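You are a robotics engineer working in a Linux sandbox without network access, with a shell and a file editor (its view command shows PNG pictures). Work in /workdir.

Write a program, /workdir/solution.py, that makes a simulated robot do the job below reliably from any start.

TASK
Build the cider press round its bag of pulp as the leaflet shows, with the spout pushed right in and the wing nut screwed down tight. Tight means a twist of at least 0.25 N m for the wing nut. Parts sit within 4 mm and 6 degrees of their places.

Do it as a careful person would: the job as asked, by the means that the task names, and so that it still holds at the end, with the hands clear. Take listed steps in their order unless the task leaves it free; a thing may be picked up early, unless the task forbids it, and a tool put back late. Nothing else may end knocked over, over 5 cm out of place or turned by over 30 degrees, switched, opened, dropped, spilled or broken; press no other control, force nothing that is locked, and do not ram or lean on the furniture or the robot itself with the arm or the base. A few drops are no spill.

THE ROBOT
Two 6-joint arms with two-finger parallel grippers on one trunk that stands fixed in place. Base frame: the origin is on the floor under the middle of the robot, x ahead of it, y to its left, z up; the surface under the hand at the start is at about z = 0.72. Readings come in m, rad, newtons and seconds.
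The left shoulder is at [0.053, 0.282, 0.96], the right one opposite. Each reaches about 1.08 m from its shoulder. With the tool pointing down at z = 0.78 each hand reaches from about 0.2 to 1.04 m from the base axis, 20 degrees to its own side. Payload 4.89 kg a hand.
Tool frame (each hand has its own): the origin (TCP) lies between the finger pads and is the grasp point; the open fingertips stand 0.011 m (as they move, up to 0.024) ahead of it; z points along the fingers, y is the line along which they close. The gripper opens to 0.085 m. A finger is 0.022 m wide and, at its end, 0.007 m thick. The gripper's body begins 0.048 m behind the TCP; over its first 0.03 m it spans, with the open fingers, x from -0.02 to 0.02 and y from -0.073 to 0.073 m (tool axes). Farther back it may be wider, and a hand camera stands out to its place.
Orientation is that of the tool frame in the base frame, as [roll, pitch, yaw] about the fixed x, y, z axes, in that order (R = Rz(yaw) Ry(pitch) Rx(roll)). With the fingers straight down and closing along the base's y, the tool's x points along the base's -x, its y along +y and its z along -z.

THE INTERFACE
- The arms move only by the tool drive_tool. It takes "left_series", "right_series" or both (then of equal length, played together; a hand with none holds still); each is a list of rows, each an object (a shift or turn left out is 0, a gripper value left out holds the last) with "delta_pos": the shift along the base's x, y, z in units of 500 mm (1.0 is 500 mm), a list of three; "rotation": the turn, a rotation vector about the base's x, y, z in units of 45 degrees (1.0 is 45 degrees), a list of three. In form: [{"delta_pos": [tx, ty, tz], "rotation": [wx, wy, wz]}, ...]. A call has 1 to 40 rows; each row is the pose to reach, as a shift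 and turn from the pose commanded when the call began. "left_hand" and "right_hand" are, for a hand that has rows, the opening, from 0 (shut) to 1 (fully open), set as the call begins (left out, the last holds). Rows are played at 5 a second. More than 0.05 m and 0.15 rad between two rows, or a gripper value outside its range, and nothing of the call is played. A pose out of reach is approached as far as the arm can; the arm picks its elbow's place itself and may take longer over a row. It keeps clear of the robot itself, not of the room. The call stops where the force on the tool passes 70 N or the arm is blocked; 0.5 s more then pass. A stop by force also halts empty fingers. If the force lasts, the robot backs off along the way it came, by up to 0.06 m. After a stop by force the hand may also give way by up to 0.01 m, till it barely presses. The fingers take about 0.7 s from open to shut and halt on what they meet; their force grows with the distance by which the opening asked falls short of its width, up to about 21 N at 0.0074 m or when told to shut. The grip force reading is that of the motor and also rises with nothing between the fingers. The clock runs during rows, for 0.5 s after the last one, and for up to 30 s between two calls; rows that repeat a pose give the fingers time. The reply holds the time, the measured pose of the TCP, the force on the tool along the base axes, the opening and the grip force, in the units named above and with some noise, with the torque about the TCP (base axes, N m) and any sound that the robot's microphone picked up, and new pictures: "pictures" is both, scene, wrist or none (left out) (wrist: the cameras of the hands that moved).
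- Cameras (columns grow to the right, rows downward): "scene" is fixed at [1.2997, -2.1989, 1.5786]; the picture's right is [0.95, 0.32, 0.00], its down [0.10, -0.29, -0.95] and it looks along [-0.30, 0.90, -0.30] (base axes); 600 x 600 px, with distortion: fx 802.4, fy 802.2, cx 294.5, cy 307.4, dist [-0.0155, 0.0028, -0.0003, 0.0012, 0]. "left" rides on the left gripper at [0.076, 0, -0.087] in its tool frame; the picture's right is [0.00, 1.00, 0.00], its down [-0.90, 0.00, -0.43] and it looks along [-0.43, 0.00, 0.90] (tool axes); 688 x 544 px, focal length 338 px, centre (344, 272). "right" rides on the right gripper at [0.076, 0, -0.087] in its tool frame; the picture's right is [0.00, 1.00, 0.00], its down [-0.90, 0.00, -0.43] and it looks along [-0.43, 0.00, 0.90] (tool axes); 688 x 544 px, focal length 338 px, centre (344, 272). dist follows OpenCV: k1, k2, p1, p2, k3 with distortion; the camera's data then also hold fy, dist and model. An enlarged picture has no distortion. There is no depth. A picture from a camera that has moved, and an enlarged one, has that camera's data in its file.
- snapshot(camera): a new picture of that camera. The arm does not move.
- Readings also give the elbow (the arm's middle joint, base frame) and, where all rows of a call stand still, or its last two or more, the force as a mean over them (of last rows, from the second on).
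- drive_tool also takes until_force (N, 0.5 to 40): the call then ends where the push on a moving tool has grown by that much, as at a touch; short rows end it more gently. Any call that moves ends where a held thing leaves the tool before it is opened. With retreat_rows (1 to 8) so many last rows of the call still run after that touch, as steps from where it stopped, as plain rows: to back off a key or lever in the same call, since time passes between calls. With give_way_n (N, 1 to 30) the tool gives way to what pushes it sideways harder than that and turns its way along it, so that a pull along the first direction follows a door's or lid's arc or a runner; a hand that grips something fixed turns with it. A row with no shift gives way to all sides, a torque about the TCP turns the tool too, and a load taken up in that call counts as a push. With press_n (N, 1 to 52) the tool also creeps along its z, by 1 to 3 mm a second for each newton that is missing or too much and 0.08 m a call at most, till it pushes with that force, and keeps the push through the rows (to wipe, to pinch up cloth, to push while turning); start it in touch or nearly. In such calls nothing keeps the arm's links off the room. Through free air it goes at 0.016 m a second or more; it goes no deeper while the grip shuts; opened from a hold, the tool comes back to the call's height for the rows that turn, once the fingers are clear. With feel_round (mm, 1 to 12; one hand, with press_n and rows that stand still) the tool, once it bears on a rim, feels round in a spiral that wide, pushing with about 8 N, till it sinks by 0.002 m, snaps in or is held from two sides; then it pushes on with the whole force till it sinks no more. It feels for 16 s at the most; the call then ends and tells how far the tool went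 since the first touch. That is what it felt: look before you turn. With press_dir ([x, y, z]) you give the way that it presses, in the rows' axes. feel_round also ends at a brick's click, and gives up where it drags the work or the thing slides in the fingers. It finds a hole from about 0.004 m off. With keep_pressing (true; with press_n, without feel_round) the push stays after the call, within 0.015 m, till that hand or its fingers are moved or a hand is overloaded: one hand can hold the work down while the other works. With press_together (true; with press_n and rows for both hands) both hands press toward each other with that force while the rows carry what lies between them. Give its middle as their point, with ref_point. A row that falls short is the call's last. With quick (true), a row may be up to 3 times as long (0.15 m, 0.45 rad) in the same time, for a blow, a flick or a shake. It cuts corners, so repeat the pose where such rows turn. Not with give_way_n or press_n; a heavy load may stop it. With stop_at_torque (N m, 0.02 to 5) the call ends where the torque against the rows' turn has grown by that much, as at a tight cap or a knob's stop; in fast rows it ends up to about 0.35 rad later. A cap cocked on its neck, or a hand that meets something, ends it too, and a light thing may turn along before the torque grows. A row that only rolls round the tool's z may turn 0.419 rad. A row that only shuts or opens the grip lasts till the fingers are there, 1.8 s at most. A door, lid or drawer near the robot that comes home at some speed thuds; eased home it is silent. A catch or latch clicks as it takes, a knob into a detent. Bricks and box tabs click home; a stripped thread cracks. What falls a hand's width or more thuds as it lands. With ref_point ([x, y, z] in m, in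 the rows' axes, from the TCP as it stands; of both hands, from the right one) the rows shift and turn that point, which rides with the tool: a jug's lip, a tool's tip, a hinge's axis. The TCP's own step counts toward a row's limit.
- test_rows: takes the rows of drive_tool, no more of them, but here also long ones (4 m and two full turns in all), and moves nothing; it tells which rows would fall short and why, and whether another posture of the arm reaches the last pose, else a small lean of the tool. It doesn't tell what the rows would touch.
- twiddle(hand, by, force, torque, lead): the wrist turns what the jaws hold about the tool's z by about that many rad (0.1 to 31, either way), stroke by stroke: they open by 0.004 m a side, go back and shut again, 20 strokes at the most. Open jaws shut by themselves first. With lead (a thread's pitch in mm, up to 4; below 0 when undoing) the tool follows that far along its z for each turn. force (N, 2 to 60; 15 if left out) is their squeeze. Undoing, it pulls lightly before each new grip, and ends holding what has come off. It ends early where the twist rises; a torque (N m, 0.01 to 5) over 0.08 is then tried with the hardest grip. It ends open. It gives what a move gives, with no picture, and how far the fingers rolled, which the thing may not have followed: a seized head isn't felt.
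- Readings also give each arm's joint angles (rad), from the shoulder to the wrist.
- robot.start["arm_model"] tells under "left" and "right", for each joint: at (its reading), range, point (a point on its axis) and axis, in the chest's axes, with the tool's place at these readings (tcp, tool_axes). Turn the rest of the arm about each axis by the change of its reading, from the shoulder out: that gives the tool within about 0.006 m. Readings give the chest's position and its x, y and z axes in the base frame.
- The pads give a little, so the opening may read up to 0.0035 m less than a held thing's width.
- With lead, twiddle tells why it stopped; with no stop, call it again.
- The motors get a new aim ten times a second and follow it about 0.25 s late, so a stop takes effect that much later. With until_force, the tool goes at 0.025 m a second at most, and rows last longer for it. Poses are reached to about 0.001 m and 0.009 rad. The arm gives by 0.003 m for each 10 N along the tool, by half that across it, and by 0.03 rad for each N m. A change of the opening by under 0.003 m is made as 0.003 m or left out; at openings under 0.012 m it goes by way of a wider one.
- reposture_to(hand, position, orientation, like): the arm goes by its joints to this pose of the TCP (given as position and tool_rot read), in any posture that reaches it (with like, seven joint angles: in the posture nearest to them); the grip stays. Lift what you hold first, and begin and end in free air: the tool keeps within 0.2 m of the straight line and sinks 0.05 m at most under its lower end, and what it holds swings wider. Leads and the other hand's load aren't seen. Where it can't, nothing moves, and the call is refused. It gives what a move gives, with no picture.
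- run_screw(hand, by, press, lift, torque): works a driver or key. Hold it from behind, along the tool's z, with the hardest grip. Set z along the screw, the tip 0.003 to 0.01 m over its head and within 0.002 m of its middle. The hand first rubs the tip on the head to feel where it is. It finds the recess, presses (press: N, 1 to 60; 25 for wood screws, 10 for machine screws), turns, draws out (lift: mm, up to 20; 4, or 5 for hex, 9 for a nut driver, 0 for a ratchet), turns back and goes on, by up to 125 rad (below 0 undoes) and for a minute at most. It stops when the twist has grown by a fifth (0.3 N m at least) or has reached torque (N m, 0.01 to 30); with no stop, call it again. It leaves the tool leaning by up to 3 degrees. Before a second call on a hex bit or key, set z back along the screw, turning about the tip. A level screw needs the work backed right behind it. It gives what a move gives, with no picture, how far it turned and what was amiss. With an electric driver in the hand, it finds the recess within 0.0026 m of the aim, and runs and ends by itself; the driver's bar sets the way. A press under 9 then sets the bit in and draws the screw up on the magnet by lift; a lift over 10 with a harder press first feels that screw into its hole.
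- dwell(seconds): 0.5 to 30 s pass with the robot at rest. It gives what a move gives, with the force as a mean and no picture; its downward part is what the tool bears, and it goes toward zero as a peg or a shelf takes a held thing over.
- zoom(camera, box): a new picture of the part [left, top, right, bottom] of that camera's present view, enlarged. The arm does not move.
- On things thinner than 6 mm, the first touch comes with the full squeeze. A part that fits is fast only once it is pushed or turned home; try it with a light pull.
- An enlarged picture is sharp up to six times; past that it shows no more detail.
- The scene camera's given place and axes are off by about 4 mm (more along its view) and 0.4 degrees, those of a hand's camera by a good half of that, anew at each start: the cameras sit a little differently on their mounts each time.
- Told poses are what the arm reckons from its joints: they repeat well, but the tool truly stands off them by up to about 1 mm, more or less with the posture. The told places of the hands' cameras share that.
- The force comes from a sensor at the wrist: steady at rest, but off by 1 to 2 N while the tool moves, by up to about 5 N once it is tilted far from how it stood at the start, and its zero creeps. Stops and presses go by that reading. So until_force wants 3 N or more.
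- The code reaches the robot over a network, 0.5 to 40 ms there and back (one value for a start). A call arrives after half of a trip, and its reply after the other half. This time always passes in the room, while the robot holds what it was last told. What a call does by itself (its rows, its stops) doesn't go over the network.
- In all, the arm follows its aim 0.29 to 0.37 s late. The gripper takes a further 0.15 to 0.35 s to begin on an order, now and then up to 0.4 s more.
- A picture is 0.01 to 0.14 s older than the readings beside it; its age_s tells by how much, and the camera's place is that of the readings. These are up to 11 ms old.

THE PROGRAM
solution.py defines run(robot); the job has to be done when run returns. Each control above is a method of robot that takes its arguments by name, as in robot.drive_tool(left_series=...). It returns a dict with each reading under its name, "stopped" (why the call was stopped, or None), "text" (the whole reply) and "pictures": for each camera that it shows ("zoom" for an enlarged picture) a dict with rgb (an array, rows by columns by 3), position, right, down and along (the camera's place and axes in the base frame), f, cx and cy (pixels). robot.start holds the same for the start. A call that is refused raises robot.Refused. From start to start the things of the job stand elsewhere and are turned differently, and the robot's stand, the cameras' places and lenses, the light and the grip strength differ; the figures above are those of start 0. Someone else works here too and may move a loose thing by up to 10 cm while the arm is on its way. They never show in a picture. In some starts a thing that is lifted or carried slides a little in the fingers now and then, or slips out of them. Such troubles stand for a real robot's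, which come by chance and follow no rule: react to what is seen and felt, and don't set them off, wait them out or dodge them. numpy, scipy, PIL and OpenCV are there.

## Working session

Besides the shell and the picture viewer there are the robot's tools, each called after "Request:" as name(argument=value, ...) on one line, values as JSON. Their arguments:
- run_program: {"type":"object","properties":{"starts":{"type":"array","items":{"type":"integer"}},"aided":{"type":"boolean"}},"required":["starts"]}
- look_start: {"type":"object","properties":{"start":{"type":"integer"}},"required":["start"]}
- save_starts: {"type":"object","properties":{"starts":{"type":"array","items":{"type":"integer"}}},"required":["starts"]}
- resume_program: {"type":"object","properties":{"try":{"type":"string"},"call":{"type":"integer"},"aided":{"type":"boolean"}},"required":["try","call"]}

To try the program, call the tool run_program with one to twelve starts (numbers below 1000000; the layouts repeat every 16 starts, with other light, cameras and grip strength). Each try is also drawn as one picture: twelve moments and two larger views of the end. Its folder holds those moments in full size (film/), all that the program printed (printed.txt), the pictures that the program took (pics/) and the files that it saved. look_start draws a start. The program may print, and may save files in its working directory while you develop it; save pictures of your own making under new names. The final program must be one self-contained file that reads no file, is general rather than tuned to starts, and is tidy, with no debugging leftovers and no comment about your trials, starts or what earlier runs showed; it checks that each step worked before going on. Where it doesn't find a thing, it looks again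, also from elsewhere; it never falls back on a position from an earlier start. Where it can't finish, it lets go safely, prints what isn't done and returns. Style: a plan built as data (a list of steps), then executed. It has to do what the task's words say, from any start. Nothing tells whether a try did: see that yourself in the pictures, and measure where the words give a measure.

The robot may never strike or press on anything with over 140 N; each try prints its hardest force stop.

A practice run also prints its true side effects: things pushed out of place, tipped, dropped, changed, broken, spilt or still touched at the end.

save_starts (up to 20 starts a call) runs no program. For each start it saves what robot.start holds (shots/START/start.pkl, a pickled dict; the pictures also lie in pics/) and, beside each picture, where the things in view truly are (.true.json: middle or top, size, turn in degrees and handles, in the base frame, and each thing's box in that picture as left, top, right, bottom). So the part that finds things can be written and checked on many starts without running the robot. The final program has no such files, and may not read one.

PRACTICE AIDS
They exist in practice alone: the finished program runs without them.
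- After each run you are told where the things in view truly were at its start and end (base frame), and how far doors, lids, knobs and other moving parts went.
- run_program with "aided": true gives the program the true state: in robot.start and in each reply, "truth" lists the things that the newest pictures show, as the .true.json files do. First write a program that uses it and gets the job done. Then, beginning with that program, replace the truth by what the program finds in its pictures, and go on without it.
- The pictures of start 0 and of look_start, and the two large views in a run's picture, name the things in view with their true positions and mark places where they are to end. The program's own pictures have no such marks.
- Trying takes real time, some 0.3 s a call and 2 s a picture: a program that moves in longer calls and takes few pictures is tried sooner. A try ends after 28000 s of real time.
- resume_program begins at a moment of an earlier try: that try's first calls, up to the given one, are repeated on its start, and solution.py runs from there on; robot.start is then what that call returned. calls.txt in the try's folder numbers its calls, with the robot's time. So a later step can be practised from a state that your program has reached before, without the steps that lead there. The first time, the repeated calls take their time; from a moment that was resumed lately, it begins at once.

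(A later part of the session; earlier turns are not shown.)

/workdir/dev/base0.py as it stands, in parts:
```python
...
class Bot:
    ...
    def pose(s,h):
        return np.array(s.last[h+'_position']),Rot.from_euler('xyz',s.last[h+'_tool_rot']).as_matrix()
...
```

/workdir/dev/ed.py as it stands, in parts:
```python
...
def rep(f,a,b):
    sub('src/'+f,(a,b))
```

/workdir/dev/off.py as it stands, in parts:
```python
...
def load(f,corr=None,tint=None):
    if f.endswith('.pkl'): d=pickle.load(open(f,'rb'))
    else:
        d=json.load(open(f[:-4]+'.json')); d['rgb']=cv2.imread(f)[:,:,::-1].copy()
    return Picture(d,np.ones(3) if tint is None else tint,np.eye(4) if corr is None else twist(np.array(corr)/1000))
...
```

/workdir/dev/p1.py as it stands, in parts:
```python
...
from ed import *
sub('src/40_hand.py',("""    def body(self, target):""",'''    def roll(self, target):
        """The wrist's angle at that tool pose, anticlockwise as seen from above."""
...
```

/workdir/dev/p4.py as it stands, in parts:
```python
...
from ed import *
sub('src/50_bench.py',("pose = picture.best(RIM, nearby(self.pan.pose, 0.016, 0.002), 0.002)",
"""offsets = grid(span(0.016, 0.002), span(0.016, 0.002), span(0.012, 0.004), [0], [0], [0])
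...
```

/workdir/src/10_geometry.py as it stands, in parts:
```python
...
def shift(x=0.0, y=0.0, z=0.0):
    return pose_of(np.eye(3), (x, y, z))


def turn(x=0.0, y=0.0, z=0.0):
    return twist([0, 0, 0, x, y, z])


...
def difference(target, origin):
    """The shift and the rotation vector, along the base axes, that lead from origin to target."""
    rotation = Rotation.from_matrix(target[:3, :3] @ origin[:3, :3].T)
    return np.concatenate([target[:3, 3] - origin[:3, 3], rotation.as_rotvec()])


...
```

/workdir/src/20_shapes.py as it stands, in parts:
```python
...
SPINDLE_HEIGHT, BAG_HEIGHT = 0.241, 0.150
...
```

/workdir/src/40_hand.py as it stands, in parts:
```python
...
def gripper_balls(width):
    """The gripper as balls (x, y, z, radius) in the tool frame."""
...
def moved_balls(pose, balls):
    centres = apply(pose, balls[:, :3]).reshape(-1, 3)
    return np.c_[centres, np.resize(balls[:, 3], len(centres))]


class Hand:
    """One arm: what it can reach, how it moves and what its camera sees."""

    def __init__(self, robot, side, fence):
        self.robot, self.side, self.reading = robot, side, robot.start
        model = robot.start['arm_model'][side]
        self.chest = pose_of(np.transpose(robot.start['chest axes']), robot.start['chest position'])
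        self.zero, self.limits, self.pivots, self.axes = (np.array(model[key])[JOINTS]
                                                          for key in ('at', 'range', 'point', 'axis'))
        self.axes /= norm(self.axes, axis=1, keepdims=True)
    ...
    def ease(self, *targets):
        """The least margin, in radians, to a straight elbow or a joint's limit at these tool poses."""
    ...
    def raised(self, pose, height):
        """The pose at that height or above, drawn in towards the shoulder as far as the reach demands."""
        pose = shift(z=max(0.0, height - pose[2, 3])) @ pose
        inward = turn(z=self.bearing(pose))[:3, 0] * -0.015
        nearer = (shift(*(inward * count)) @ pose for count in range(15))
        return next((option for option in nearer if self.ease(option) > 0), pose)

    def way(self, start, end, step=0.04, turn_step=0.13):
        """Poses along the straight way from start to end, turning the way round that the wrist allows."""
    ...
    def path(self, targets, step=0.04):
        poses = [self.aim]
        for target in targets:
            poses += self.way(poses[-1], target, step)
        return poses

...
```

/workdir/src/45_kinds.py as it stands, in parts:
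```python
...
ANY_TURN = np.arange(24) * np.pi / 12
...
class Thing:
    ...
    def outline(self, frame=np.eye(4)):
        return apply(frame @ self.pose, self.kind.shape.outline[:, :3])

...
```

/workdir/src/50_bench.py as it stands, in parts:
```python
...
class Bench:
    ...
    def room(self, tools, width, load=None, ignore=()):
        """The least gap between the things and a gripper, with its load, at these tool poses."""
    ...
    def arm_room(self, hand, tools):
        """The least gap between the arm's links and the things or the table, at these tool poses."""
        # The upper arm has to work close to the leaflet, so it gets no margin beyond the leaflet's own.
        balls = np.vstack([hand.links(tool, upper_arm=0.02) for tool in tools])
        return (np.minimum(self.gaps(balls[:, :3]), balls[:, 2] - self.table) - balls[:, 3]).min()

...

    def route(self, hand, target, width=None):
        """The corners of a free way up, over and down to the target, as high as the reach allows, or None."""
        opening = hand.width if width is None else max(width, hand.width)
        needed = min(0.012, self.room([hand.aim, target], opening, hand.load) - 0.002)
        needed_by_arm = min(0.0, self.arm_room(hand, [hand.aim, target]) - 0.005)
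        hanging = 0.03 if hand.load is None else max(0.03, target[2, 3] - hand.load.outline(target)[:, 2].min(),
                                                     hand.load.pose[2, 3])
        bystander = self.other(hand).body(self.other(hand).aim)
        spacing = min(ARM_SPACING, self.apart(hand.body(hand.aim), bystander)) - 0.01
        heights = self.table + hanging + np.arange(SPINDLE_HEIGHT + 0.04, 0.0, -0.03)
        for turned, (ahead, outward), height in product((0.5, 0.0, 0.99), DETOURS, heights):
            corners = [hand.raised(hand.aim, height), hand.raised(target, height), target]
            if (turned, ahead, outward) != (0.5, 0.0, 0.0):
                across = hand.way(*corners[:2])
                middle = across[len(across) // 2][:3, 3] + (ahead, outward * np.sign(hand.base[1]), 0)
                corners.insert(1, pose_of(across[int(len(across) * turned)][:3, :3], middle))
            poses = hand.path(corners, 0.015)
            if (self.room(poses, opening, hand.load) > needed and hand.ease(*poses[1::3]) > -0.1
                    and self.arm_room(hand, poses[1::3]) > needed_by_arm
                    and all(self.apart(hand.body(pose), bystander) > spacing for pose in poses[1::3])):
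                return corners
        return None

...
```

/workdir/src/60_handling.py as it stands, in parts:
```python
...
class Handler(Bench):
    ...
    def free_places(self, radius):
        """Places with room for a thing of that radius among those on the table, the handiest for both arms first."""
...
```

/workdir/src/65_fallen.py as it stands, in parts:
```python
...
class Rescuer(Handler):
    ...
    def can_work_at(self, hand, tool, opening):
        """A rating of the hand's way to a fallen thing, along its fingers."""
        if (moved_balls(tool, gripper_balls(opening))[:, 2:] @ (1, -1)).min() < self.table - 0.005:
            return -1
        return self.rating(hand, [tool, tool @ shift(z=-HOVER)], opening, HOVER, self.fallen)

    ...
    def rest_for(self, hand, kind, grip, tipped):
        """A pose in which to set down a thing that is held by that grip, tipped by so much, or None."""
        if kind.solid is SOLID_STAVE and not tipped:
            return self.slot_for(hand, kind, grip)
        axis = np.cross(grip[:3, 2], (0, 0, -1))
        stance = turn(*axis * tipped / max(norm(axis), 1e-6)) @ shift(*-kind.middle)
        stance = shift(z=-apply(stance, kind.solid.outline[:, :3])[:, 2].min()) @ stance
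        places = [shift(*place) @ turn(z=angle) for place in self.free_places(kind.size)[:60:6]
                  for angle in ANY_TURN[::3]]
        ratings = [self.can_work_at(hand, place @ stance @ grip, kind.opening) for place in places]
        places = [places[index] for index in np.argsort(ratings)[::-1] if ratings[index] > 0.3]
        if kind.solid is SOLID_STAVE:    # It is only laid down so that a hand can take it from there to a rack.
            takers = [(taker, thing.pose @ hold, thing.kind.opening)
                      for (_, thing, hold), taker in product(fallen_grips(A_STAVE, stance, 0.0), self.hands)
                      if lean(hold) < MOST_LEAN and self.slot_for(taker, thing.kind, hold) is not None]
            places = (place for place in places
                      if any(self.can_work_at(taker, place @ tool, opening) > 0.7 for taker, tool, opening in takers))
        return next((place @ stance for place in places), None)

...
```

View /workdir/runs/036_start62/m415_fallen.jpg

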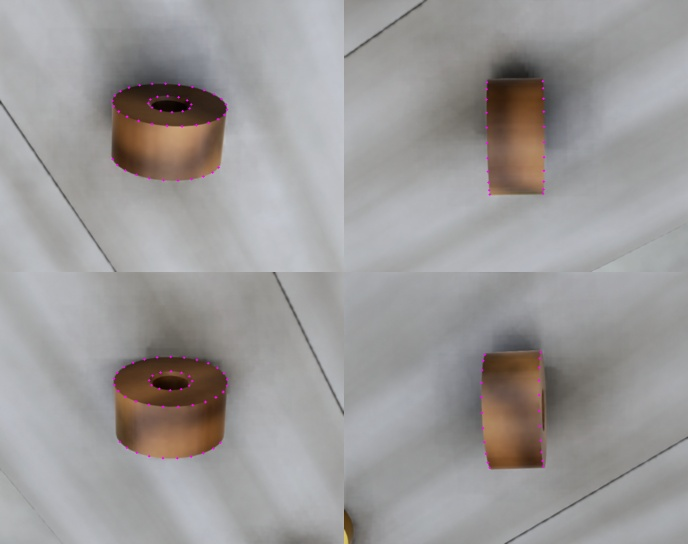

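```bash
cd /workdir/runs && for d in 019* 02[0-7]* 029* 036*; do [ -f $d/log.txt ] && grep -h "SETBACK" $d/log.txt | sed "s/^/$d /" ; done | cut -c1-120 | grep -v "could not be found" | head -60
```

```text
019_start20 [70] SETBACK the spout did not come up with the fingers
019_start21 [355] SETBACK the fingers met something on their way to the washer
019_start21 [366] SETBACK the fingers met something on their way to the washer
019_start21 [377] SETBACK the fingers met something on their way to the washer
019_start21 [388] SETBACK the fingers met something on their way to the washer
019_start21 [399] SETBACK the fingers met something on their way to the washer
019_start22 [358] SETBACK the washer slipped from the right hand
019_start22 [381] SETBACK the pan is not where it was
019_start22 [390] SETBACK the pan is not where it was
019_start22 [399] SETBACK the pan is not where it was
019_start22 [408] SETBACK the pan is not where it was
019_start25 [343] SETBACK the block did not come up with the fingers
019_start26 [302] SETBACK the stave slipped from the right hand
019_start27 [115] SETBACK the stave slipped from the right hand
019_start27 [369] SETBACK the hoop did not come up with the fingers
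019_start27 [439] SETBACK the washer slipped from the left hand
019_start28 [193] SETBACK the stave slipped from the left hand
019_start31 [92] SETBACK the spout is not in its socket
022_start24 [189] SETBACK only 11 staves were found 
022_start28 [355] SETBACK the plate does not go into its place 
022_start29 [13] SETBACK the pan is not where it was 
022_start29 [54] SETBACK only 13 staves were found 
022_start29 [69] SETBACK the left hand did not get where it was sent (stopped in row 13 (left hand): the force on the to
022_start31 [133] SETBACK the stave slipped from the right hand 
022_start31 [191] SETBACK the stave slipped from the right hand 
025_start23 [343] SETBACK the plate was not where it had been 
025_start24 [312] SETBACK the hoop did not come up with the fingers 
025_start45 [17] SETBACK the pan is not where it was 
025_start45 [34] SETBACK the pan cannot be made out 
025_start45 [51] SETBACK the pan cannot be made out 
025_start45 [68] SETBACK the pan cannot be made out 
025_start45 [85] SETBACK the pan cannot be made out 
025_start51 [66] SETBACK the spout slipped from the right hand 
025_start51 [321] SETBACK the hoop slipped from the right hand 
025_start51 [385] SETBACK the washer slipped from the right hand 
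027_start24 [95] SETBACK the stave slipped (emulated) 
027_start24 [215] SETBACK the stave slipped (emulated) 
027_start24 [276] SETBACK the stave slipped (emulated) 
027_start24 [356] SETBACK the stave does not go into its place 
027_start24 [389] SETBACK the stave does not go into its place 
027_start24 [422] SETBACK the stave does not go into its place 
027_start24 [565] SETBACK the stave slipped (emulated) 
027_start24 [785] SETBACK the stave slipped (emulated) 
029_start41 [71] SETBACK the spout slipped from the left hand 
029_start41 [87] SETBACK the spout slipped from the left hand 
029_start41 [352] SETBACK the hoop did not come up with the fingers 
029_start41 [412] SETBACK the block slipped from the right hand 
029_start41 [451] SETBACK the pan cannot be made out 
029_start41 [489] SETBACK the pan cannot be made out 
029_start41 [528] SETBACK the pan cannot be made out 
029_start41 [568] SETBACK the pan cannot be made out 
036_start60 [295] SETBACK the stave is not in its place 
036_start62 [362] SETBACK the block slipped from the right hand 
036_start62 [422] SETBACK the block slipped from the right hand 
```

```bash
cd /workdir && cat src/70_job.py
```

```text
# ---------------------------------------------------------------------------------------------
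# The steps of the leaflet
# ---------------------------------------------------------------------------------------------

SPOUT_SEAT = shift(SOCKET_MOUTH + SPOUT_LENGTH / 2 - SOCKET_DEPTH, 0, SPOUT_FLOOR) @ turn(z=np.pi)
SPOUT_RUN = SOCKET_DEPTH + 0.006
STAVE_TOPS = POCKET_FLOOR + STAVE_LENGTH
HOOP_SEAT = shift(z=STAVE_TOPS - 0.015) @ turn(z=np.pi / 2)
BASKET = [Thing(THE_SPOUT, SPOUT_SEAT)] + [Thing(A_STAVE, pocket(number)) for number in range(POCKET_COUNT)]
# Shifts and turns of the pan that keep it near its place, the smallest first.
PAN_SLIDES = sorted((way for way in grid(span(0.04, 0.02), span(0.04, 0.02), [0], [0], [0], span(0.45, 0.15))
                     if norm(way[:2]) < 0.045), key=lambda way: norm(way * (1, 1, 1, 1, 1, 0.08)))
# How fingers can stand against the rim: their angle round it from across the socket, and their lean out and aside.
BRACES = sorted(product((0.0, 0.2, -0.2, 0.4, -0.4), (0.1, 0.35, 0.6), (0.0, 0.3, -0.3)),
                key=lambda brace: abs(np.array(brace)) @ (0.8, 0.1, 0.1))
NUT_TWIST, MOST_STROKES = 0.38, 20
NUT_START = shift(z=SPINDLE_HEIGHT - 0.0047)


class Job(Rescuer):
    def find_pan(self):
        self.survey(THE_PAN)

    def calibrate_camera(self, side):
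        self.calibrate(next(hand for hand in self.hands if hand.side == side))

    def find_parts(self):
        self.count_staves()
        if len(self.known(A_STAVE)) != POCKET_COUNT:
            raise Setback(f'only {len(self.known(A_STAVE))} staves were found')
        self.survey(*LOOSE_PARTS)
        places = [thing.pose[:3, 3] for thing in self.things]
        places += list(apply(self.known(THE_LEAFLET)[0].pose, grid([0.03], [-0.2, 0.2], [0.0])))
        self.ground = cv2.convexHull(np.float32(places)[:, :2].copy())

    # The spout

    def spout_tools(self, grip):
        return [self.pan.pose @ shift(out) @ SPOUT_SEAT @ grip for out in (SPOUT_RUN, 0.008)]

    def backstop(self, pusher, tools):
        """How the other hand's shut fingers can best stand against the pan while this one pushes."""
        hand, choices = self.other(pusher), []
        bodies = np.vstack([pusher.body(tool) for tool in (*tools, shift(z=HOVER) @ tools[0])])
        outward = shift(*self.pan.pose[:3, 0] * -0.01)
        for (angle, lean_out, lean_aside), yaw in product(BRACES, (0, np.pi)):
            tool = (self.pan.pose @ turn(z=np.pi + angle) @ shift(RIM_RADIUS + 0.0015, 0, RIM_HEIGHT - 0.013)
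                    @ turn(lean_aside) @ turn(y=lean_out) @ shift(0.011) @ turn(z=yaw) @ DOWN @ shift(z=-fingertip(0)))
            rating = self.rating(hand, [outward @ tool], 0.0, 0.08)
            if rating > 0:
                rating = min(rating, (self.apart(hand.body(tool), bodies) - ARM_SPACING) / 0.03)
            choices.append(Choice(rating * (1 - abs(angle)), hand, None, tool))
            if best_of(choices).rating > 1 - abs(angle):
                break
        return best_of(choices)

    def suits_spout(self, hand, grip):
        tools = self.spout_tools(grip)
        rating = self.rating(hand, tools, SPOUT_WIDTH + 0.012, 0.08, self.known(THE_SPOUT))
        lying = (self.pan.pose @ shift(SPOUT_RUN) @ SPOUT_SEAT)[:3, 3] + self.pan.pose[:3, 0] * 0.021
        if self.gaps(lying[None], 0.013, self.known(THE_SPOUT))[0] < 0.004:
            return -1
        return min(rating, self.backstop(hand, tools).rating) if rating > 0 else rating

    def access(self, pan):
        """Above 0 where, with the pan at that pose, the spout can be put in and the parts near by taken up."""
        trial, moved = copy(self), Thing(THE_PAN, pan)
        trial.things = [moved if thing is self.pan else thing for thing in self.things]
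        rating = max(trial.suits_spout(hand, grip) for grip in THE_SPOUT.grips for hand in self.hands)
        for part in (thing for thing in self.things if thing.kind in LOOSE_PARTS):
            if rating > 0 and norm(part.pose[:2, 3] - pan[:2, 3]) < 0.3:
                trial.things, trial.built = [moved, part], [] if part.kind is THE_SPOUT else BASKET
                rating = min(rating, max(0.01, trial.choose(part, anywhere).rating))
        return rating

    def make_room(self):
        """If things are too close to the pan, slide it a little way by its socket."""
        start = self.pan.pose
        choices = [Choice(self.access(start) + 0.4, None, None, start)]
        for way in twist(PAN_SLIDES):
            if best_of(choices).rating > 0.6:
                break
            bulk = moved_balls(start @ way, THE_PAN.columns)
            if self.gaps(bulk[:, :3] * (1, 1, 0), bulk[:, 3:], [self.pan]).min() > 0.002:
                pick = best_of(Choice(self.rating(hand, [start @ grip, start @ way @ grip], THE_PAN.opening, HOVER,
                                                  [self.pan]), hand, grip, way)
                               for hand in self.hands for grip in THE_PAN.grips if hand.load is None)
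                if pick.rating > 0:
                    choices.append(pick._replace(rating=min(pick.rating + 0.4, self.access(start @ way))))
        rating, hand, grip, way = best_of(choices)
        if rating <= 0:
            raise Setback('there is no room in front of the socket')
        if hand is not None:
            log('NOTE room', rating, hand.side, six(way))  #DEV
            self.slide_pan(hand, grip, way)

    def slide_pan(self, hand, grip, way):
        self.view_pan(hand)
        self.travel(hand, self.pan.pose @ grip @ shift(z=-0.045), THE_PAN.opening)
        if hand.touch(self.pan.pose @ grip, 6, 0.004):
            raise Setback('the fingers met something on their way to the socket')
        hand.rest(0.0)
        hand.play(hand.way(hand.aim, self.pan.pose @ way @ grip, 0.002, 0.015), until_force=30)
        log('slid', hand.force, hand.width)  #DEV
        self.pan.pose = shift(*(hand.tool @ inv(grip))[:2, 3], self.table) @ turn(z=heading(hand.tool @ inv(grip)))
        hand.rest(THE_PAN.opening)
        hand.move(shift(z=HOVER) @ hand.aim)
        self.view_pan(hand)

    def brace_pan(self, pusher, grip):
        """Bring one hand near the socket, and stand the other against the pan from the opposite side."""
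        self.view_pan(self.other(pusher))
        tools = self.spout_tools(grip)
        stop, outward = self.backstop(pusher, tools), shift(*self.pan.pose[:3, 0] * -0.01)
        log('backstop', stop.rating, six(stop.pose @ inv(DOWN), self.pan.pose))  #DEV
        moves = [(pusher, shift(z=0.03) @ tools[0], None if pusher.load else THE_SPOUT.opening),
                 (stop.hand, shift(z=0.04) @ outward @ stop.pose, 0.0)]
        inner, outer = sorted(moves, key=lambda move: move[1][0, 3])
        self.travel(*inner)
        self.travel(*outer, alone=False)
        if stop.hand.touch(outward @ stop.pose, 5, 0.004):
            raise Setback('the fingers met something beside the pan')
        stop.hand.touch(inv(outward) @ stop.pose, 4, 0.001)
        log('backstop at', six(stop.hand.tool, stop.pose), stop.hand.force)  #DEV

    def measure_socket(self, hand, doubt):
        """Bring the pan's place up to date from its socket alone; returns the picture."""
        picture = hand.look(apply(self.pan.pose, dots(0.035, RIM_HEIGHT) + (0.145, 0, 0)))
        slides = self.pan.pose @ twist(grid(span(doubt, 0.0005), span(0.003, 0.0005), *[[0]] * 4))
        pose = picture.fit(SOCKET, picture.best(SOCKET, slides, 0.0005),
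                           [0.001, 0.002, 1e-5, 1e-5, 1e-5, 1e-3], (0.001, 0.0006), noise=0.0005)
        log('socket', picture.support(SOCKET, pose), six(pose, self.pan.pose))  #DEV
        mark(picture, SOCKET, pose, 'socket')  #DEV
        if picture.support(SOCKET, pose) > 0.5:
            self.pan.pose = pose
        return picture

    def start_spout(self, hand):
        """Bring the spout's end into the mouth of the socket."""
        for aside, up in NUDGES:
            self.measure_load(hand)
            hand.move(self.spout_tools(inv(hand.load.pose))[0])
            self.measure_load(hand)
            self.measure_socket(hand, 0.002)
            start, end = (self.pan.pose @ shift(out, aside, up) @ SPOUT_SEAT @ inv(hand.load.pose)
                          for out in (SPOUT_RUN, SOCKET_DEPTH - 0.007))
            hand.move(start)
            hand.touch(end, 8, 0.001)
            log('start', six(hand.tool, end), hand.force)  #DEV
            if norm(hand.tool[:3, 3] - end[:3, 3]) < 0.004:
                return
            hand.move(start, step=0.01)
        raise Setback('the spout does not enter its socket')

    def push_spout(self, hand, force):
        """Push the spout home and let go."""
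        inward = -self.pan.pose[:3, 0]
        left = (self.pan.pose @ SPOUT_SEAT - hand.tool @ hand.load.pose)[:3, 3] @ inward
        hand.touch(shift(*inward * (left + 0.03)) @ hand.aim, force, 0.001)
        log('pushed', six(hand.tool @ hand.load.pose, self.pan.pose @ SPOUT_SEAT), hand.force @ self.pan.pose[:3, :3], hand.reading['stopped'])  #DEV
        self.let_go(hand)

    def spout_in_socket(self, hand):
        """The spout's pose in the pan's frame as seen by a hand above the socket, or None if it is not there."""
        picture = self.measure_socket(hand, 0.015)
        slides = self.pan.pose @ SPOUT_SEAT @ twist(grid(span(0.024, 0.0005), *[[0]] * 5))
        pose = picture.fit(SPOUT_END, picture.best(SPOUT_END, slides, 0.0005), [0.01, 0.002, 1e-5, 1e-5, 1e-5, 0.02],
                           (0.001, 0.0006))
        log('spout', six(pose, self.pan.pose @ SPOUT_SEAT), picture.support(SPOUT_END, pose, 0.0006))  #DEV
        mark(picture, SPOUT_END, pose, 'spout in')  #DEV
        return inv(self.pan.pose) @ pose if picture.support(SPOUT_END, pose, 0.0006) > 0.4 else None

    def spout_choices(self):
        return [Choice(self.suits_spout(hand, grip), hand, grip, None)
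                for grip in THE_SPOUT.grips for hand in self.hands]

    def fit_spout(self):
        pose = None
        if self.missing(THE_SPOUT) and norm(self.last_seen - (self.pan.pose @ SPOUT_SEAT)[:3, 3]) < 0.06:
            _, hand, grip, _ = best_of(self.spout_choices())
            self.travel(hand, shift(z=HOVER) @ self.pan.pose @ SPOUT_SEAT @ grip, THE_SPOUT.opening)
            pose = self.spout_in_socket(hand)
        if pose is None:
            if self.missing(THE_SPOUT):
                self.find_again(THE_SPOUT)
            self.make_room()
            needed = 0.6 * best_of(self.spout_choices()).rating
            hand = self.fetch(THE_SPOUT, lambda hand, grip: self.suits_spout(hand, grip) - needed)
            grip = inv(hand.gripped)
        self.brace_pan(hand, grip)
        if pose is None:
            self.start_spout(hand)
        for force, play in ((26, 0.0015), (34, 0.002), (40, 0.003)):
            if hand.load is None:
                self.grasp(hand, Thing(THE_SPOUT, self.pan.pose @ pose), grip)
            self.push_spout(hand, force)
            pose = self.spout_in_socket(hand)
            if pose is None:
                break
            if (inv(SPOUT_SEAT) @ pose)[0, 3] > -play:
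                self.built.append(Thing(THE_SPOUT, SPOUT_SEAT))
                other, outward = self.other(hand), shift(*self.pan.pose[:3, 0] * -0.015)
                other.move(outward @ other.aim, shift(z=0.08) @ outward @ other.aim)
                return
        raise Setback('the spout is not right in its socket')

    def measure_pan_afresh(self):
        self.view_pan(self.nearest_hand(self.pan.pose[:3, 3]))

    # Parts that go in from above

    def build_in(self, kind, seat, clear, mouth, which=None):
        """Fetch a part, set it on its seat from above and see that it sits there."""
        def placing(hand, grip):
            return self.best_turn(hand, kind, self.pan.pose @ seat, grip, kind.width + 0.012, clear)

        def suits(hand, grip):
            return placing(hand, grip).rating

        if self.missing(kind) and self.sits(self.nearest_hand(self.pan.pose[:3, 3]), kind, seat):
            return
        if kind is THE_PLATE and self.known(kind):    # Once it is held, it hides the pan from its hand's camera.
            self.view_pan(self.choose(self.known(kind)[0], suits).hand)
        hand = self.fetch(kind, suits, which)
        seat = inv(self.pan.pose) @ placing(hand, inv(hand.load.pose)).pose
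        self.put_in(hand, seat, clear, mouth)
        self.let_go(hand, max(HOVER, mouth))
        if not self.sits(hand, kind, seat):
            raise Setback(f'the {kind.name} is not in its place')

    def sits(self, hand, kind, seat):
        """Whether the hand's camera shows a part in that seat; if so, it counts as built in."""
        place = self.pan.pose @ seat
        picture = hand.look(apply(place, np.vstack([kind.shape.outline[:, :3], dots(0.02, kind.height)])))
        pose = picture.best(kind.outer, nearby(place, 0.006, 0.001), 0.001)
        if kind.marks is not None:
            pose = picture.best(kind.marks, turned_copies(pose, 0.02, np.pi / 2), 0.001)
        pose = picture.fit(kind.shape, pose, [0.01, 0.01, 0.002, 1e-4, 1e-4, 0.1])
        log('confirm', kind.name, picture.support(kind.outer, pose, 0.0006), six(pose, place))  #DEV
        mark(picture, kind.shape, pose, 'set ' + kind.name)  #DEV
        error = difference(pose, place)
        if (picture.support(kind.outer, pose, 0.0006) < 0.6 or norm(error[:3]) > 0.004
                or kind is THE_HOOP and abs(error[5]) > 0.09):
            return False
        self.built.append(Thing(kind, inv(self.pan.pose) @ pose if kind is THE_NUT else seat))
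        return True

    def stave_for(self, number):
        """The stave for this pocket, such that all that are left can be reached with their pockets."""
        staves = self.known(A_STAVE)
        bases = [hand.base[:2] for hand in self.hands]
        to_staves = cdist(bases, [stave.pose[:2, 3] for stave in staves])
        to_pockets = cdist(bases, [(self.pan.pose @ pocket(k))[:2, 3] for k in range(number, POCKET_COUNT)])
        reach = np.maximum(to_pockets[:, :, None], to_staves[:, None, :] - 0.03).min(0)
        return staves[linear_sum_assignment(np.exp(30 * reach[:len(staves)]))[1][0]]

    def set_stave(self, number):
        self.build_in(A_STAVE, pocket(number), STAVE_LENGTH + 0.015, RIM_HEIGHT - POCKET_FLOOR,
                      lambda: self.stave_for(number))

    def set_hoop(self):
        self.build_in(THE_HOOP, HOOP_SEAT, 0.04, 0.018)

    def stack_height(self):
        return BAG_HEIGHT + sum(thing.kind.height for thing in self.built
                                if thing.kind in (THE_PLATE, THE_BLOCK, THE_WASHER))

    def slip_on_spindle(self, kind):
        height = self.stack_height()
        self.build_in(kind, shift(z=height), SPINDLE_HEIGHT - height + 0.015, SPINDLE_HEIGHT - height)

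    # The wing nut

    def wound_back(self, hand, pose, grip, turns):
        """Of the nut's turns about its axis, the one from which the wrist has a good stroke."""
        options = [pose @ turn(z=angle) for angle in turns]
        reached = [option for option in options if hand.ease(option @ grip, shift(z=0.04) @ option @ grip) > 0]
        return min(reached, key=lambda option: abs(hand.roll(option @ grip) - np.pi / 2), default=None)

    def suits_nut(self, hand, grip):
        start = self.wound_back(hand, self.pan.pose @ NUT_START, grip, ANY_TURN)
        if start is None or grip[2, 2] > -0.999:
            return -1
        return self.rating(hand, [start @ grip, start @ turn(z=-np.pi) @ grip], THE_NUT.opening, 0.04)

    def stroke(self, hand):
        """Turn the nut clockwise by a half turn, bearing lightly on it; returns whether it has come tight."""
        start, grip = hand.aim @ hand.load.pose, inv(hand.load.pose)
        near = start[2, 3] - self.table < self.stack_height() + 0.003
        angles = np.arange(0, hand.roll(hand.aim) + np.pi / 2, 0.06 if near else 0.13)
        stopped = hand.play([start @ turn(z=-angle) @ grip for angle in angles], press_n=5, stop_at_torque=0.22)
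        log('stroke', six(hand.tool @ hand.load.pose, self.pan.pose), hand.force, hand.moment, hand.width, stopped)  #DEV
        while stopped and hand.roll(hand.aim) > -2.6:
            hand.play([hand.aim @ hand.load.pose @ turn(z=-0.03) @ grip] * 3)
            log('fine', six(hand.tool @ hand.load.pose, self.pan.pose), hand.force, hand.moment, hand.width)  #DEV
            if hand.moment[2] > NUT_TWIST:
                return True
        return False

    def on_spindle(self, hand):
        x, y, z = (inv(self.pan.pose) @ hand.tool @ hand.load.pose)[:3, 3]
        return np.hypot(x, y) < 0.01 and z < NUT_START[2, 3] + 0.002

    def leave_nut(self, hand):
        """Let go of the nut on the spindle; returns its pose in the pan's frame."""
        pose = inv(self.pan.pose) @ self.let_go(hand, 0.04).pose
        return shift(z=pose[2, 3]) @ turn(z=heading(pose))

    def start_nut(self):
        if self.built[-1].kind is THE_NUT or (self.missing(THE_NUT) and self.sits(
                self.nearest_hand(self.pan.pose[:3, 3]), THE_NUT, NUT_START)):
            return
        hand = self.fetch(THE_NUT, self.suits_nut)
        top = self.wound_back(hand, self.pan.pose @ NUT_START, inv(hand.load.pose), ANY_TURN)
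        self.put_in(hand, inv(self.pan.pose) @ top, 0.025, 0.005, 0.003)
        self.stroke(hand)
        if not self.sits(hand, THE_NUT, self.leave_nut(hand)):
            raise Setback('the wing nut is not on the spindle')

    def tighten_nut(self):
        nut, grip = self.built[-1], THE_NUT.grips[0]
        hand = min(self.hands, key=lambda hand: norm(hand.aim[:2, 3] - self.pan.pose[:2, 3]))
        for _ in range(MOST_STROKES):
            pose = self.wound_back(hand, self.pan.pose @ nut.pose, grip, THE_NUT.turns)
            self.travel(hand, shift(z=0.04) @ pose @ grip, THE_NUT.width + 0.014)
            picture = hand.look(apply(pose, dots(0.045, NUT_HEIGHT)))
            seen = picture.fit(NUT, picture.best(WINGS, turned_copies(pose, 0.03, np.pi / 2), 0.001),
                               [0.002, 0.002, 0.002, 1e-4, 1e-4, 0.1])
            log('nut', picture.support(NUT, seen), six(seen, pose), six(seen, self.pan.pose))  #DEV
            mark(picture, NUT, seen, 'nut')  #DEV
            if picture.support(NUT, seen) < 0.4:
                raise Setback('the wing nut is not where it was left')
            self.grasp(hand, Thing(THE_NUT, self.wound_back(hand, seen, grip, THE_NUT.turns)), grip)
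            tight = self.stroke(hand)
            nut.pose = self.leave_nut(hand)
            if tight:
                if nut.pose[2, 3] > self.stack_height() + 0.004:
                    raise Setback('the wing nut binds above the washer')
                return
        raise Setback('the wing nut does not come tight')

    def recover(self):
        """After a setback, lift the hands off whatever they touch, and look at the pan again."""
        for hand in self.hands:
            if hand.load is not None and not hand.holds():
                hand.load, self.last_seen = None, hand.tool[:3, 3]
            elif hand.load is not None and hand.load.kind is THE_NUT and self.on_spindle(hand):
                self.built = [thing for thing in self.built if thing.kind is not THE_NUT]
                self.built.append(Thing(THE_NUT, self.leave_nut(hand)))
            hand.move(hand.raised(hand.aim, min(hand.aim[2, 3] + 0.04, self.table + 0.4)), step=0.02)
            if hand.load is not None and hand.load.kind.shape.solid:
                self.set_up(hand)
        if self.known(THE_PAN):
            self.measure_pan_afresh()

    def withdraw(self):
        """Set down what the hands still hold, and take them clear."""
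        for hand in self.hands:
            if hand.load is not None and hand.holds():
                self.put_on_table(hand, self.free_pose(hand))
        self.park()


Step = namedtuple('Step', 'aim action arguments', defaults=[()])

PLAN = [
    Step('find the leaflet', Job.find_leaflet),
    Step('find the pan', Job.find_pan),
    *(Step(f'calibrate the {side} camera', Job.calibrate_camera, (side,)) for side in ('right', 'left')),
    Step('find the parts', Job.find_parts),
    Step('push the spout into its socket', Job.fit_spout),
    Step('see where the pan now stands', Job.measure_pan_afresh),
    *(Step(f'stand stave {number + 1} in its pocket', Job.set_stave, (number,)) for number in range(POCKET_COUNT)),
    Step('put the hoop over the staves', Job.set_hoop),
    *(Step(f'slip the {kind.name} on the spindle', Job.slip_on_spindle, (kind,))
      for kind in (THE_PLATE, THE_BLOCK, THE_WASHER)),
    Step('start the wing nut on the spindle', Job.start_nut),
    Step('screw the wing nut down tight', Job.tighten_nut),
    Step('take the hands clear', Job.park),
]
ATTEMPTS = 8


def succeeds(job, step):
    for attempt in range(ATTEMPTS):
        try:
            if attempt:
                job.recover()
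            step.action(job, *step.arguments)
            return True
        except Exception as setback:    # Whatever it was, the hands must not be left as they are.
            print(f'Setback while trying to {step.aim}: {setback}.')
            log('SETBACK', setback, '' if isinstance(setback, Setback) else 'CRASH ' + traceback.format_exc())  #DEV
    return False


def run(robot):
    job = Job(robot)
    for index, step in enumerate(PLAN):
        if not succeeds(job, step):
            succeeds(job, Step('let go safely', Job.withdraw))
            print('Not done:', '; '.join(step.aim for step in PLAN[index:]) + '.')
            return
    print('The press is built, and its wing nut is tight.')
```

```bash
cd /workdir && awk -F'[][]' '$2>=280 && $2<=305' runs/036_start60/log.txt | cut -c1-200; ls runs/036_start60 | grep "m29\|m30"; python dev/mg.py 036 2>&1 | cut -c1-200 | head -40
```

```text
[280] confirm stave 0.9107 [0.7, -1.5, 2.4, -0.0, -0.0, -2.4]
[280] == stand stave 14 in its pocket 331
[280] choice stave 1.0935 right [0.0, 0.0, 134.5, 0.0, 0.0, 1570.8] [520.7, 133.5, 725.3, 0.0, 0.0, -2979.5]
[282] close stave 0.9286 [-0.6, 1.5, 0.0, 0.0, 0.0, 1.9]
[288] fingers stave 0.7826 0.0 [0.8, 0.3, 0.0, -0.5, -0.0, 0.0] [0.8, 0.3, 0.0, -0.5, -0.0, 0.0]
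[289] pan right 0.475 0.3064 [0.3, -0.2, 0.0, 0.0, -0.0, 0.2]
[292] lower stave [-0.5, 0.1, 0.3, 2.0, 2.1, 3.9] [0.2, 0.3, 0.3]
[295] confirm stave 0.75 [-0.3, -1.2, 4.1, 0.0, 0.0, -0.6]
[295] SETBACK the stave is not in its place 
[299] view pan right 0.9265 [0.1, 0.0, 0.0, -0.0, 0.0, -0.1]
[300] confirm stave 0.9643 [-1.0, -0.2, 1.6, -0.0, 0.0, 0.1]
[300] == put the hoop over the staves 331
[300] choice hoop 1.0931 right [81.5, 0.0, 45.4, 0.0, 0.0, 1570.8] [769.6, -508.0, 719.4, 0.0, -0.0, -1601.3]
[302] close hoop 0.5625 [-1.5, -1.5, 0.0, 0.0, 0.0, -6.6]
m295_set_stave.jpg
m299_view.jpg
m300_set_stave.jpg
m302_close_hoop.jpg
m308_held_hoop.jpg
m309_pan.jpg
cal view           thr 0.30 n  40 med 0.89 low: 0.42(036:60#19) 0.75(036:60#10) 0.75(036:62#16) | rejected 0 
close block        thr 0.40 n   4 med 0.92 low: 0.90(036:60#335) 0.91(036:61#325) 0.93(036:62#356) | rejected 0 
close hoop         thr 0.40 n   4 med 0.72 low: 0.50(036:63#317) 0.56(036:60#302) 0.88(036:61#293) | rejected 0 
close plate        thr 0.40 n   4 med 0.94 low: 0.91(036:63#334) 0.94(036:61#310) 0.94(036:62#341) | rejected 0 
close spout        thr 0.40 n   5 med 0.93 low: 0.90(036:60#59) 0.93(036:62#66) 0.93(036:63#64) | rejected 0 
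close stave        thr 0.40 n  56 med 0.93 low: 0.79(036:63#181) 0.82(036:63#226) 0.84(036:63#150) | rejected 0 
close washer       thr 0.40 n   3 med 1.00 low: 0.99(036:61#340) 1.00(036:60#351) 1.00(036:63#364) | rejected 0 
close wing nut     thr 0.40 n   4 med 0.93 low: 0.90(036:63#380) 0.93(036:60#366) 0.93(036:61#355) | rejected 0 
confirm block      thr 0.45 n   3 med 0.86 low: 0.82(036:60#348) 0.86(036:63#362) 0.88(036:61#338) | rejected 7 0.01(036:62#427) 0.00(036:62#839)
confirm hoop       thr 0.45 n   4 med 0.88 low: 0.87(036:61#306) 0.88(036:62#336) 0.89(036:63#330) | rejected 0 
confirm plate      thr 0.45 n   4 med 0.77 low: 0.75(036:61#323) 0.76(036:62#353) 0.77(036:60#332) | rejected 0 
confirm stave      thr 0.45 n  57 med 0.93 low: 0.75(036:60#295) 0.86(036:61#291) 0.88(036:61#184) | rejected 0 
confirm washer     thr 0.45 n   3 med 0.88 low: 0.88(036:60#364) 0.88(036:61#353) 0.89(036:63#377) | rejected 0 
confirm wing nut   thr 0.45 n   3 med 0.88 low: 0.86(036:61#370) 0.88(036:63#410) 0.89(036:60#381) | rejected 0 
fingers block      thr 0.00 n   3 med 0.80 low: 0.71(036:61#331) 0.80(036:60#341) 0.85(036:63#355) | rejected 0 
fingers hoop       thr 0.00 n   4 med 0.28 low: 0.21(036:61#299) 0.25(036:63#323) 0.31(036:62#329) | rejected 0 
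fingers plate      thr 0.00 n   4 med 0.82 low: 0.78(036:61#317) 0.78(036:63#341) 0.86(036:62#347) | rejected 0 
fingers spout      thr 0.00 n   9 med 0.76 low: 0.61(036:63#70) 0.72(036:63#92) 0.75(036:60#73) | rejected 0 
fingers stave      thr 0.00 n  58 med 0.73 low: 0.41(036:62#283) 0.43(036:62#215) 0.50(036:60#153) | rejected 0 
fingers washer     thr 0.00 n   3 med 0.88 low: 0.85(036:61#346) 0.88(036:63#370) 0.94(036:60#357) | rejected 0 
fingers wing nut   thr 0.00 n   4 med 0.77 low: 0.72(036:63#401) 0.76(036:60#372) 0.79(036:61#361) | rejected 0 
leaflet            thr 0.60 n   4 med 0.86 low: 0.74(036:62#3) 0.84(036:60#3) 0.89(036:61#3) | rejected 0 
nut                thr 0.40 n  36 med 0.77 low: 0.72(036:60#494) 0.72(036:63#503) 0.72(036:63#513) | rejected 0 
socket             thr 0.50 n   8 med 0.95 low: 0.60(036:63#93) 0.67(036:60#74) 0.80(036:62#83) | rejected 0 
spot block         thr 0.45 n   4 med 0.93 low: 0.93(036:60#50) 0.93(036:63#50) 0.94(036:62#57) | rejected 31 0.25(036:62#392) 0.19(036:62#370)
spot hoop          thr 0.45 n   4 med 0.97 low: 0.69(036:63#47) 0.97(036:61#47) 0.97(036:62#55) | rejected 0 
spot pan           thr 0.33 n   4 med 0.86 low: 0.83(036:60#6) 0.84(036:63#6) 0.88(036:61#6) | rejected 0 
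spot plate         thr 0.45 n   4 med 1.00 low: 0.99(036:61#48) 1.00(036:60#56) 1.00(036:62#63) | rejected 0 
spot rack          thr 0.45 n   8 med 0.74 low: 0.55(036:60#31) 0.61(036:61#31) 0.68(036:63#31) | rejected 10 0.30(036:61#32) 0.19(036:63#32)
spot spout         thr 0.70 n   4 med 0.98 low: 0.94(036:60#52) 0.98(036:61#52) 0.99(036:62#59) | rejected 0 
spot washer        thr 0.45 n   4 med 0.93 low: 0.65(036:63#51) 0.90(036:62#58) 0.95(036:60#51) | rejected 0 
spot wing nut      thr 0.45 n   4 med 0.72 low: 0.62(036:60#49) 0.65(036:61#49) 0.78(036:62#56) | rejected 0 
spout              thr 0.40 n   4 med 1.00 low: 1.00(036:60#80) 1.00(036:61#75) 1.00(036:62#89) | rejected 0 
view pan           thr 0.60 n  22 med 0.96 low: 0.89(036:60#84) 0.93(036:60#299) 0.93(036:63#54) | rejected 0 
```

```bash
cd /workdir && cp -r src dev/bak/src_036 && cat dev/ed.py dev/resume.py && python - <<'E'
import sys; sys.path.insert(0,'dev')
from ed import *
rep('50_bench.py', '''    def route(self, hand, target, width=None):
        """The corners of a free way up, over and down to the target, as high as the reach allows, or None."""
''', '''    def crossing_heights(self, hand, target, opening):
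        """Tool heights for the way to the target, the best first: high, but low for a load bound for the table."""
        foot = target[2, 3] if hand.load is None else hand.load.outline(target)[:, 2].min()
        hanging = 0.03 if hand.load is None else max(0.03, target[2, 3] - foot, hand.load.pose[2, 3])
        heights = self.table + hanging + np.arange(SPINDLE_HEIGHT + 0.04, 0.0, -0.03)
        if hand.load is not None and foot < self.table + 0.05:
            for height in np.arange(max(hand.aim[2, 3], target[2, 3]), heights[0], 0.02):
                tools = np.array(hand.way(hand.raised(hand.aim, height), hand.raised(target, height), 0.015))
                lowest = min(hand.load.outline(tools)[..., 2].min(), lowest_point(tools, opening))
                if (min(self.room(tools, opening, hand.load), lowest - self.table) > 0.025
                        and hand.ease(*tools[::3]) > 0 and self.arm_room(hand, tools[::3]) > 0.02):
                    return [height, *heights]
        return heights

    def route(self, hand, target, width=None):
        """The corners of a free way up, over and down to the target, or None."""
''')
rep('50_bench.py', '''        hanging = 0.03 if hand.load is None else max(0.03, target[2, 3] - hand.load.outline(target)[:, 2].min(),
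                                                     hand.load.pose[2, 3])
        bystander''', '''        bystander''')
rep('50_bench.py', '''        heights = self.table + hanging + np.arange(SPINDLE_HEIGHT + 0.04, 0.0, -0.03)
        for turned''', '''        heights = self.crossing_heights(hand, target, opening)
        for turned''')
rep('40_hand.py', '''class Hand:
''', '''def lowest_point(tools, width):
    """The least height of the gripper at a tool pose, or at any of several."""
    return (moved_balls(tools, gripper_balls(width))[:, 2:] @ (1, -1)).min()


class Hand:
''')
rep('65_fallen.py', "if (moved_balls(tool, gripper_balls(opening))[:, 2:] @ (1, -1)).min() < self.table - 0.005:", "if lowest_point(tool, opening) < self.table - 0.005:")
rep('65_fallen.py', '''        places = [shift(*place) @ turn(z=angle) for place in self.free_places(kind.size)[:60:6]
                  for angle in ANY_TURN[::3]]
        ratings = [self.can_work_at(hand, place @ stance @ grip, kind.opening) for place in places]
        places = [places[index] for index in np.argsort(ratings)[::-1] if ratings[index] > 0.3]
''', '''        free = self.free_places(kind.size)
        nearest = free[np.argsort(norm(free - self.last_seen, axis=1))[:12:4]]
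        places = [shift(*place) @ turn(z=angle) for place in (*nearest, *free[:60:6]) for angle in ANY_TURN[::3]]
        ratings = np.array([self.can_work_at(hand, place @ stance @ grip, kind.opening) for place in places])
        ways = [norm(difference(place @ stance @ grip, hand.aim) * (1, 1, 1, 0.1, 0.1, 0.1)) for place in places]
        places = [places[index] for index in np.argsort(ways - np.minimum(ratings, 1)) if ratings[index] > 0.3]
''')
E
python dev/resume.py 036_start62 23
```

```text
def sub(f,*pairs):
    f='/workdir/'+f
    s=open(f).read()
    for a,b in pairs:
        assert a in s,(f,a)
        s=s.replace(a,b)
    open(f,'w').write(s)
def between(f,a,b,new):
    f='/workdir/'+f
    s=open(f).read(); i=s.index(a); j=s.index(b,i) if b else len(s)
    open(f,'w').write(s[:i]+new+s[j:])
def rep(f,a,b):
    sub('src/'+f,(a,b))
# usage: resume.py RUN STEPINDEX [extra dev files]  -> builds solution.py, prints the call to resume from
import sys,glob,subprocess,os
R=sorted(glob.glob(f'/workdir/runs/{sys.argv[1]}*'),key=len)[0]; k=int(sys.argv[2])
subprocess.run(['python','/workdir/dev/build.py','dev','/workdir/dev/r2.py']+sys.argv[3:])
s=open('/workdir/solution.py').read().replace('RESUME = None',f'RESUME = ({os.path.basename(R)!r}, {k})'); open('/workdir/solution.py','w').write(s)
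print(os.path.basename(R),[l for l in open(R+'/steps.txt') if l.startswith(f'{k} ')][0])
2316 lines
036_start62 23 353 slip the block on the spindle
```

Request:
resume_program(try="036_start62", call=353)

```text
start 62: the program ran to its end; ended at 1285 s after 254 calls; force stops 0; side effects: none; picture: runs/037_start62/film.png
truly, at the start (base frame, m): press pan middle [0.453, -0.09, 0.84], turned -94.0 degrees; oak stave middle [0.597, -0.503, 0.79], turned -164.0 degrees; oak stave middle [0.581, -0.448, 0.79], turned -164.0 degrees; oak stave middle [0.564, -0.392, 0.79], turned -164.0 degrees; oak stave middle [0.548, -0.336, 0.79], turned -164.0 degrees; oak stave middle [0.535, -0.491, 0.79], turned -164.0 degrees; oak stave middle [0.519, -0.436, 0.79], turned -164.0 degrees; oak stave middle [0.502, -0.38, 0.79], turned -164.0 degrees; oak stave middle [0.604, 0.133, 0.79], turned -160.0 degrees; oak stave middle [0.584, 0.188, 0.79], turned -160.0 degrees; oak stave middle [0.564, 0.242, 0.79], turned -160.0 degrees; oak stave middle [0.544, 0.296, 0.79], turned -160.0 degrees; oak stave middle [0.542, 0.141, 0.79], turned -160.0 degrees; oak stave middle [0.522, 0.196, 0.79], turned -160.0 degrees; oak stave middle [0.502, 0.25, 0.79], turned -160.0 degrees; basket hoop middle [0.738, -0.5, 0.741], turned -2.0 degrees
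truly, at the end (base frame, m): press pan middle [0.459, -0.09, 0.84], turned -94.0 degrees; oak stave middle [0.527, -0.142, 0.834], turned 137.0 degrees; oak stave middle [0.5, -0.161, 0.834], turned 112.0 degrees; oak stave middle [0.466, -0.166, 0.834], turned 86.0 degrees; oak stave middle [0.543, -0.113, 0.834], turned 164.0 degrees; oak stave middle [0.434, -0.157, 0.834], turned -120.0 degrees; oak stave middle [0.545, -0.08, 0.834], turned 9.0 degrees; oak stave middle [0.534, -0.049, 0.834], turned -146.0 degrees; oak stave middle [0.398, -0.103, 0.834], turned -171.0 degrees; oak stave middle [0.41, -0.134, 0.834], turned -145.0 degrees; oak stave middle [0.509, -0.026, 0.834], turned -120.0 degrees; oak stave middle [0.477, -0.016, 0.834], turned -94.0 degrees; oak stave middle [0.444, -0.022, 0.834], turned 112.0 degrees; oak stave middle [0.417, -0.041, 0.834], turned -42.0 degrees; oak stave middle [0.4, -0.07, 0.834], turned 163.0 degrees; basket hoop middle [0.472, -0.091, 0.903], turned -94.0 degrees
Setback while trying to slip the block on the spindle: the block slipped from the right hand.
Setback while trying to slip the block on the spindle: the block slipped from the right hand.
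Setback while trying to slip the washer on the spindle: the fingers did not close on the washer.
Setback while trying to slip the washer on the spindle: the washer was not where it had been.
Setback while trying to start the wing nut on the spindle: the wing nut slipped from the left hand.
ALL DONE
```

```bash
cd /workdir/runs/037_start62 && grep -v "spot \|stroke\|fine \|\] nut " log.txt | cut -c1-190 | head -70; ls | grep "^m" | tr '\n' ' '
```

```text
[353] == slip the block on the spindle 185
[353] choice block 1.1143 right [0.0, 0.0, 27.2, 0.0, 0.0, 0.0] [800.0, -236.0, 719.8, 0.0, -0.0, -518.7]
[356] close block 0.9375 [-0.7, -0.5, 0.0, 0.0, -0.0, 0.8]
[362] SETBACK the block slipped from the right hand 
[366] view pan right 0.9796 [0.5, 1.9, 0.0, -0.0, 0.0, -2.8]
[367] confirm block 0.0 [4.0, -6.0, 0.0, -0.0, -0.0, 0.0]
[370] choice block 1.1138 right [0.0, 0.0, 27.2, 0.0, 0.0, 0.0] [804.5, -232.6, 719.8, 0.0, -0.0, -501.4]
[372] close block 0.9375 [-1.2, -0.5, 0.0, 0.0, -0.0, 0.6]
[378] SETBACK the block slipped from the right hand 
[382] view pan right 1.0 [-0.2, 0.1, 0.0, 0.0, 0.0, -0.4]
[383] confirm block 0.075 [-12.4, 7.7, 0.1, -0.0, -0.0, 0.4]
[386] choice block 1.1139 right [0.0, 0.0, 27.2, 0.0, 0.0, 0.0] [793.1, -231.7, 719.8, 0.0, -0.0, -511.9]
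[388] close block 0.975 [-0.7, -0.1, 0.0, 0.0, -0.0, -0.1]
[394] fingers block 0.775 0.775 [0.2, 0.4, -0.4, 0.3, -5.7, 0.0] [0.4, 0.4, -0.6, 0.7, -3.2, 0.0]
[395] pan right 0.3583 0.1647 [0.1, -0.2, -0.0, 0.0, 0.0, -0.2]
[398] lower block [0.3, -0.3, 0.6, 1.3, -2.7, 4.0] [1.1, 0.3, 0.3]
[401] confirm block 0.85 [0.1, -0.7, 0.3, -0.0, -0.0, 0.0]
[401] == slip the washer on the spindle 315
[401] choice washer 1.0879 right [0.0, 0.0, 25.3, 0.0, 0.0, 0.0] [794.2, -103.9, 719.8, 0.0, -0.0, -298.7]
[403] close washer 1.0 [-1.0, -0.6, 0.0, 0.0, -0.0, 0.4]
[408] SETBACK the fingers did not close on the washer 
[412] view pan right 1.0 [-0.1, 0.2, -0.0, -0.0, 0.0, -0.1]
[412] choice washer 1.0966 right [3.5, 0.0, 27.3, 0.0, 250.0, 0.0] [793.1, -104.2, 719.8, 0.0, -0.0, -821.9]
[414] close washer 0.0 [-4.0, -4.0, -0.0, 0.0, -0.0, 0.0]
[414] SETBACK the washer was not where it had been 
[418] view pan right 0.9796 [-0.2, -0.2, 0.0, 0.0, 0.0, -0.1]
[419] confirm washer 0.075 [-15.6, -10.6, -15.3, 0.0, -0.0, 0.9]
[422] choice washer 1.0939 left [0.0, 0.0, 25.3, 0.0, 0.0, 0.0] [731.0, -103.2, 719.8, 0.0, -0.0, 535.9]
[425] close washer 0.925 [0.5, 1.8, 0.0, -0.0, -0.0, 30.7]
[431] fingers washer 0.875 0.875 [-0.4, 0.8, -0.0, 0.2, -1.1, -0.0] [-0.6, 0.8, 0.2, 0.7, -6.1, 0.1]
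[432] pan left 0.3333 0.2023 [-0.3, -1.7, -0.0, -0.0, 0.0, 4.9]
[435] lower washer [0.0, -0.2, 0.2, 0.4, 3.9, 3.0] [0.1, 0.0, 1.5]
[438] confirm washer 0.875 [0.1, -0.0, -0.4, 0.0, 0.0, 0.0]
[438] == start the wing nut on the spindle 318
[438] choice wing nut 1.1299 left [0.0, 0.0, 28.0, 0.0, 0.0, 0.0] [830.2, 171.4, 719.8, 0.0, 0.0, 1477.3]
[440] close wing nut 0.9125 [0.8, 1.5, 0.0, -0.0, -0.0, -4.5]
[446] SETBACK the wing nut slipped from the left hand 
[451] view pan right 0.9792 [0.5, 1.9, -0.0, -0.0, 0.0, -4.4]
[452] confirm wing nut 0.0 [-6.0, -6.0, 0.0, 0.0, 0.0, 360.0]
[455] choice wing nut 1.1299 left [0.0, 0.0, 28.0, 0.0, 0.0, 0.0] [715.7, 75.3, 719.8, 0.0, -0.0, 848.1]
[458] close wing nut 0.925 [0.6, 1.7, 0.0, -0.0, -0.0, 2.3]
[464] fingers wing nut 0.8 0.7667 [-0.2, 0.9, -0.1, 0.0, 3.7, -1.6] [-0.1, 1.0, -0.1, 1.0, 6.2, -15.6]
[465] pan left 0.3333 0.1965 [-0.5, -2.3, -0.0, -0.0, 0.0, 4.3]
[468] lower wing nut [-0.2, -0.2, -0.6, -0.4, -1.3, 2.7] [0.0, -0.5, -4.1]
[473] confirm wing nut 0.875 [0.1, 0.1, 0.6, -0.0, 0.0, -3.6]
[473] == screw the wing nut down tight 318
[605] == take the hands clear 318
[607] ALL DONE
m356_close_block.jpg m366_view.jpg m367_set_block.jpg m370_block.jpg m372_close_block.jpg m382_view.jpg m383_set_block.jpg m386_block.jpg m388_close_block.jpg m394_held_block.jpg m395_pan.jpg m401_set_block.jpg m403_close_washer.jpg m412_view.jpg m414_close_washer.jpg m418_view.jpg m419_set_washer.jpg m422_washer.jpg m425_close_washer.jpg m431_held_washer.jpg m432_pan.jpg m438_set_washer.jpg m440_close_wing_nut.jpg m451_view.jpg m452_set_wing_nut.jpg m455_wing_nut.jpg m458_close_wing_nut.jpg m464_held_wing_nut.jpg m465_pan.jpg m473_set_wing_nut.jpg m476_nut.jpg m486_nut.jpg m496_nut.jpg m506_nut.jpg m516_nut.jpg m526_nut.jpg m536_nut.jpg m546_nut.jpg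 m556_nut.jpg m566_nut.jpg m576_nut.jpg m586_nut.jpg marks.pkl 
```

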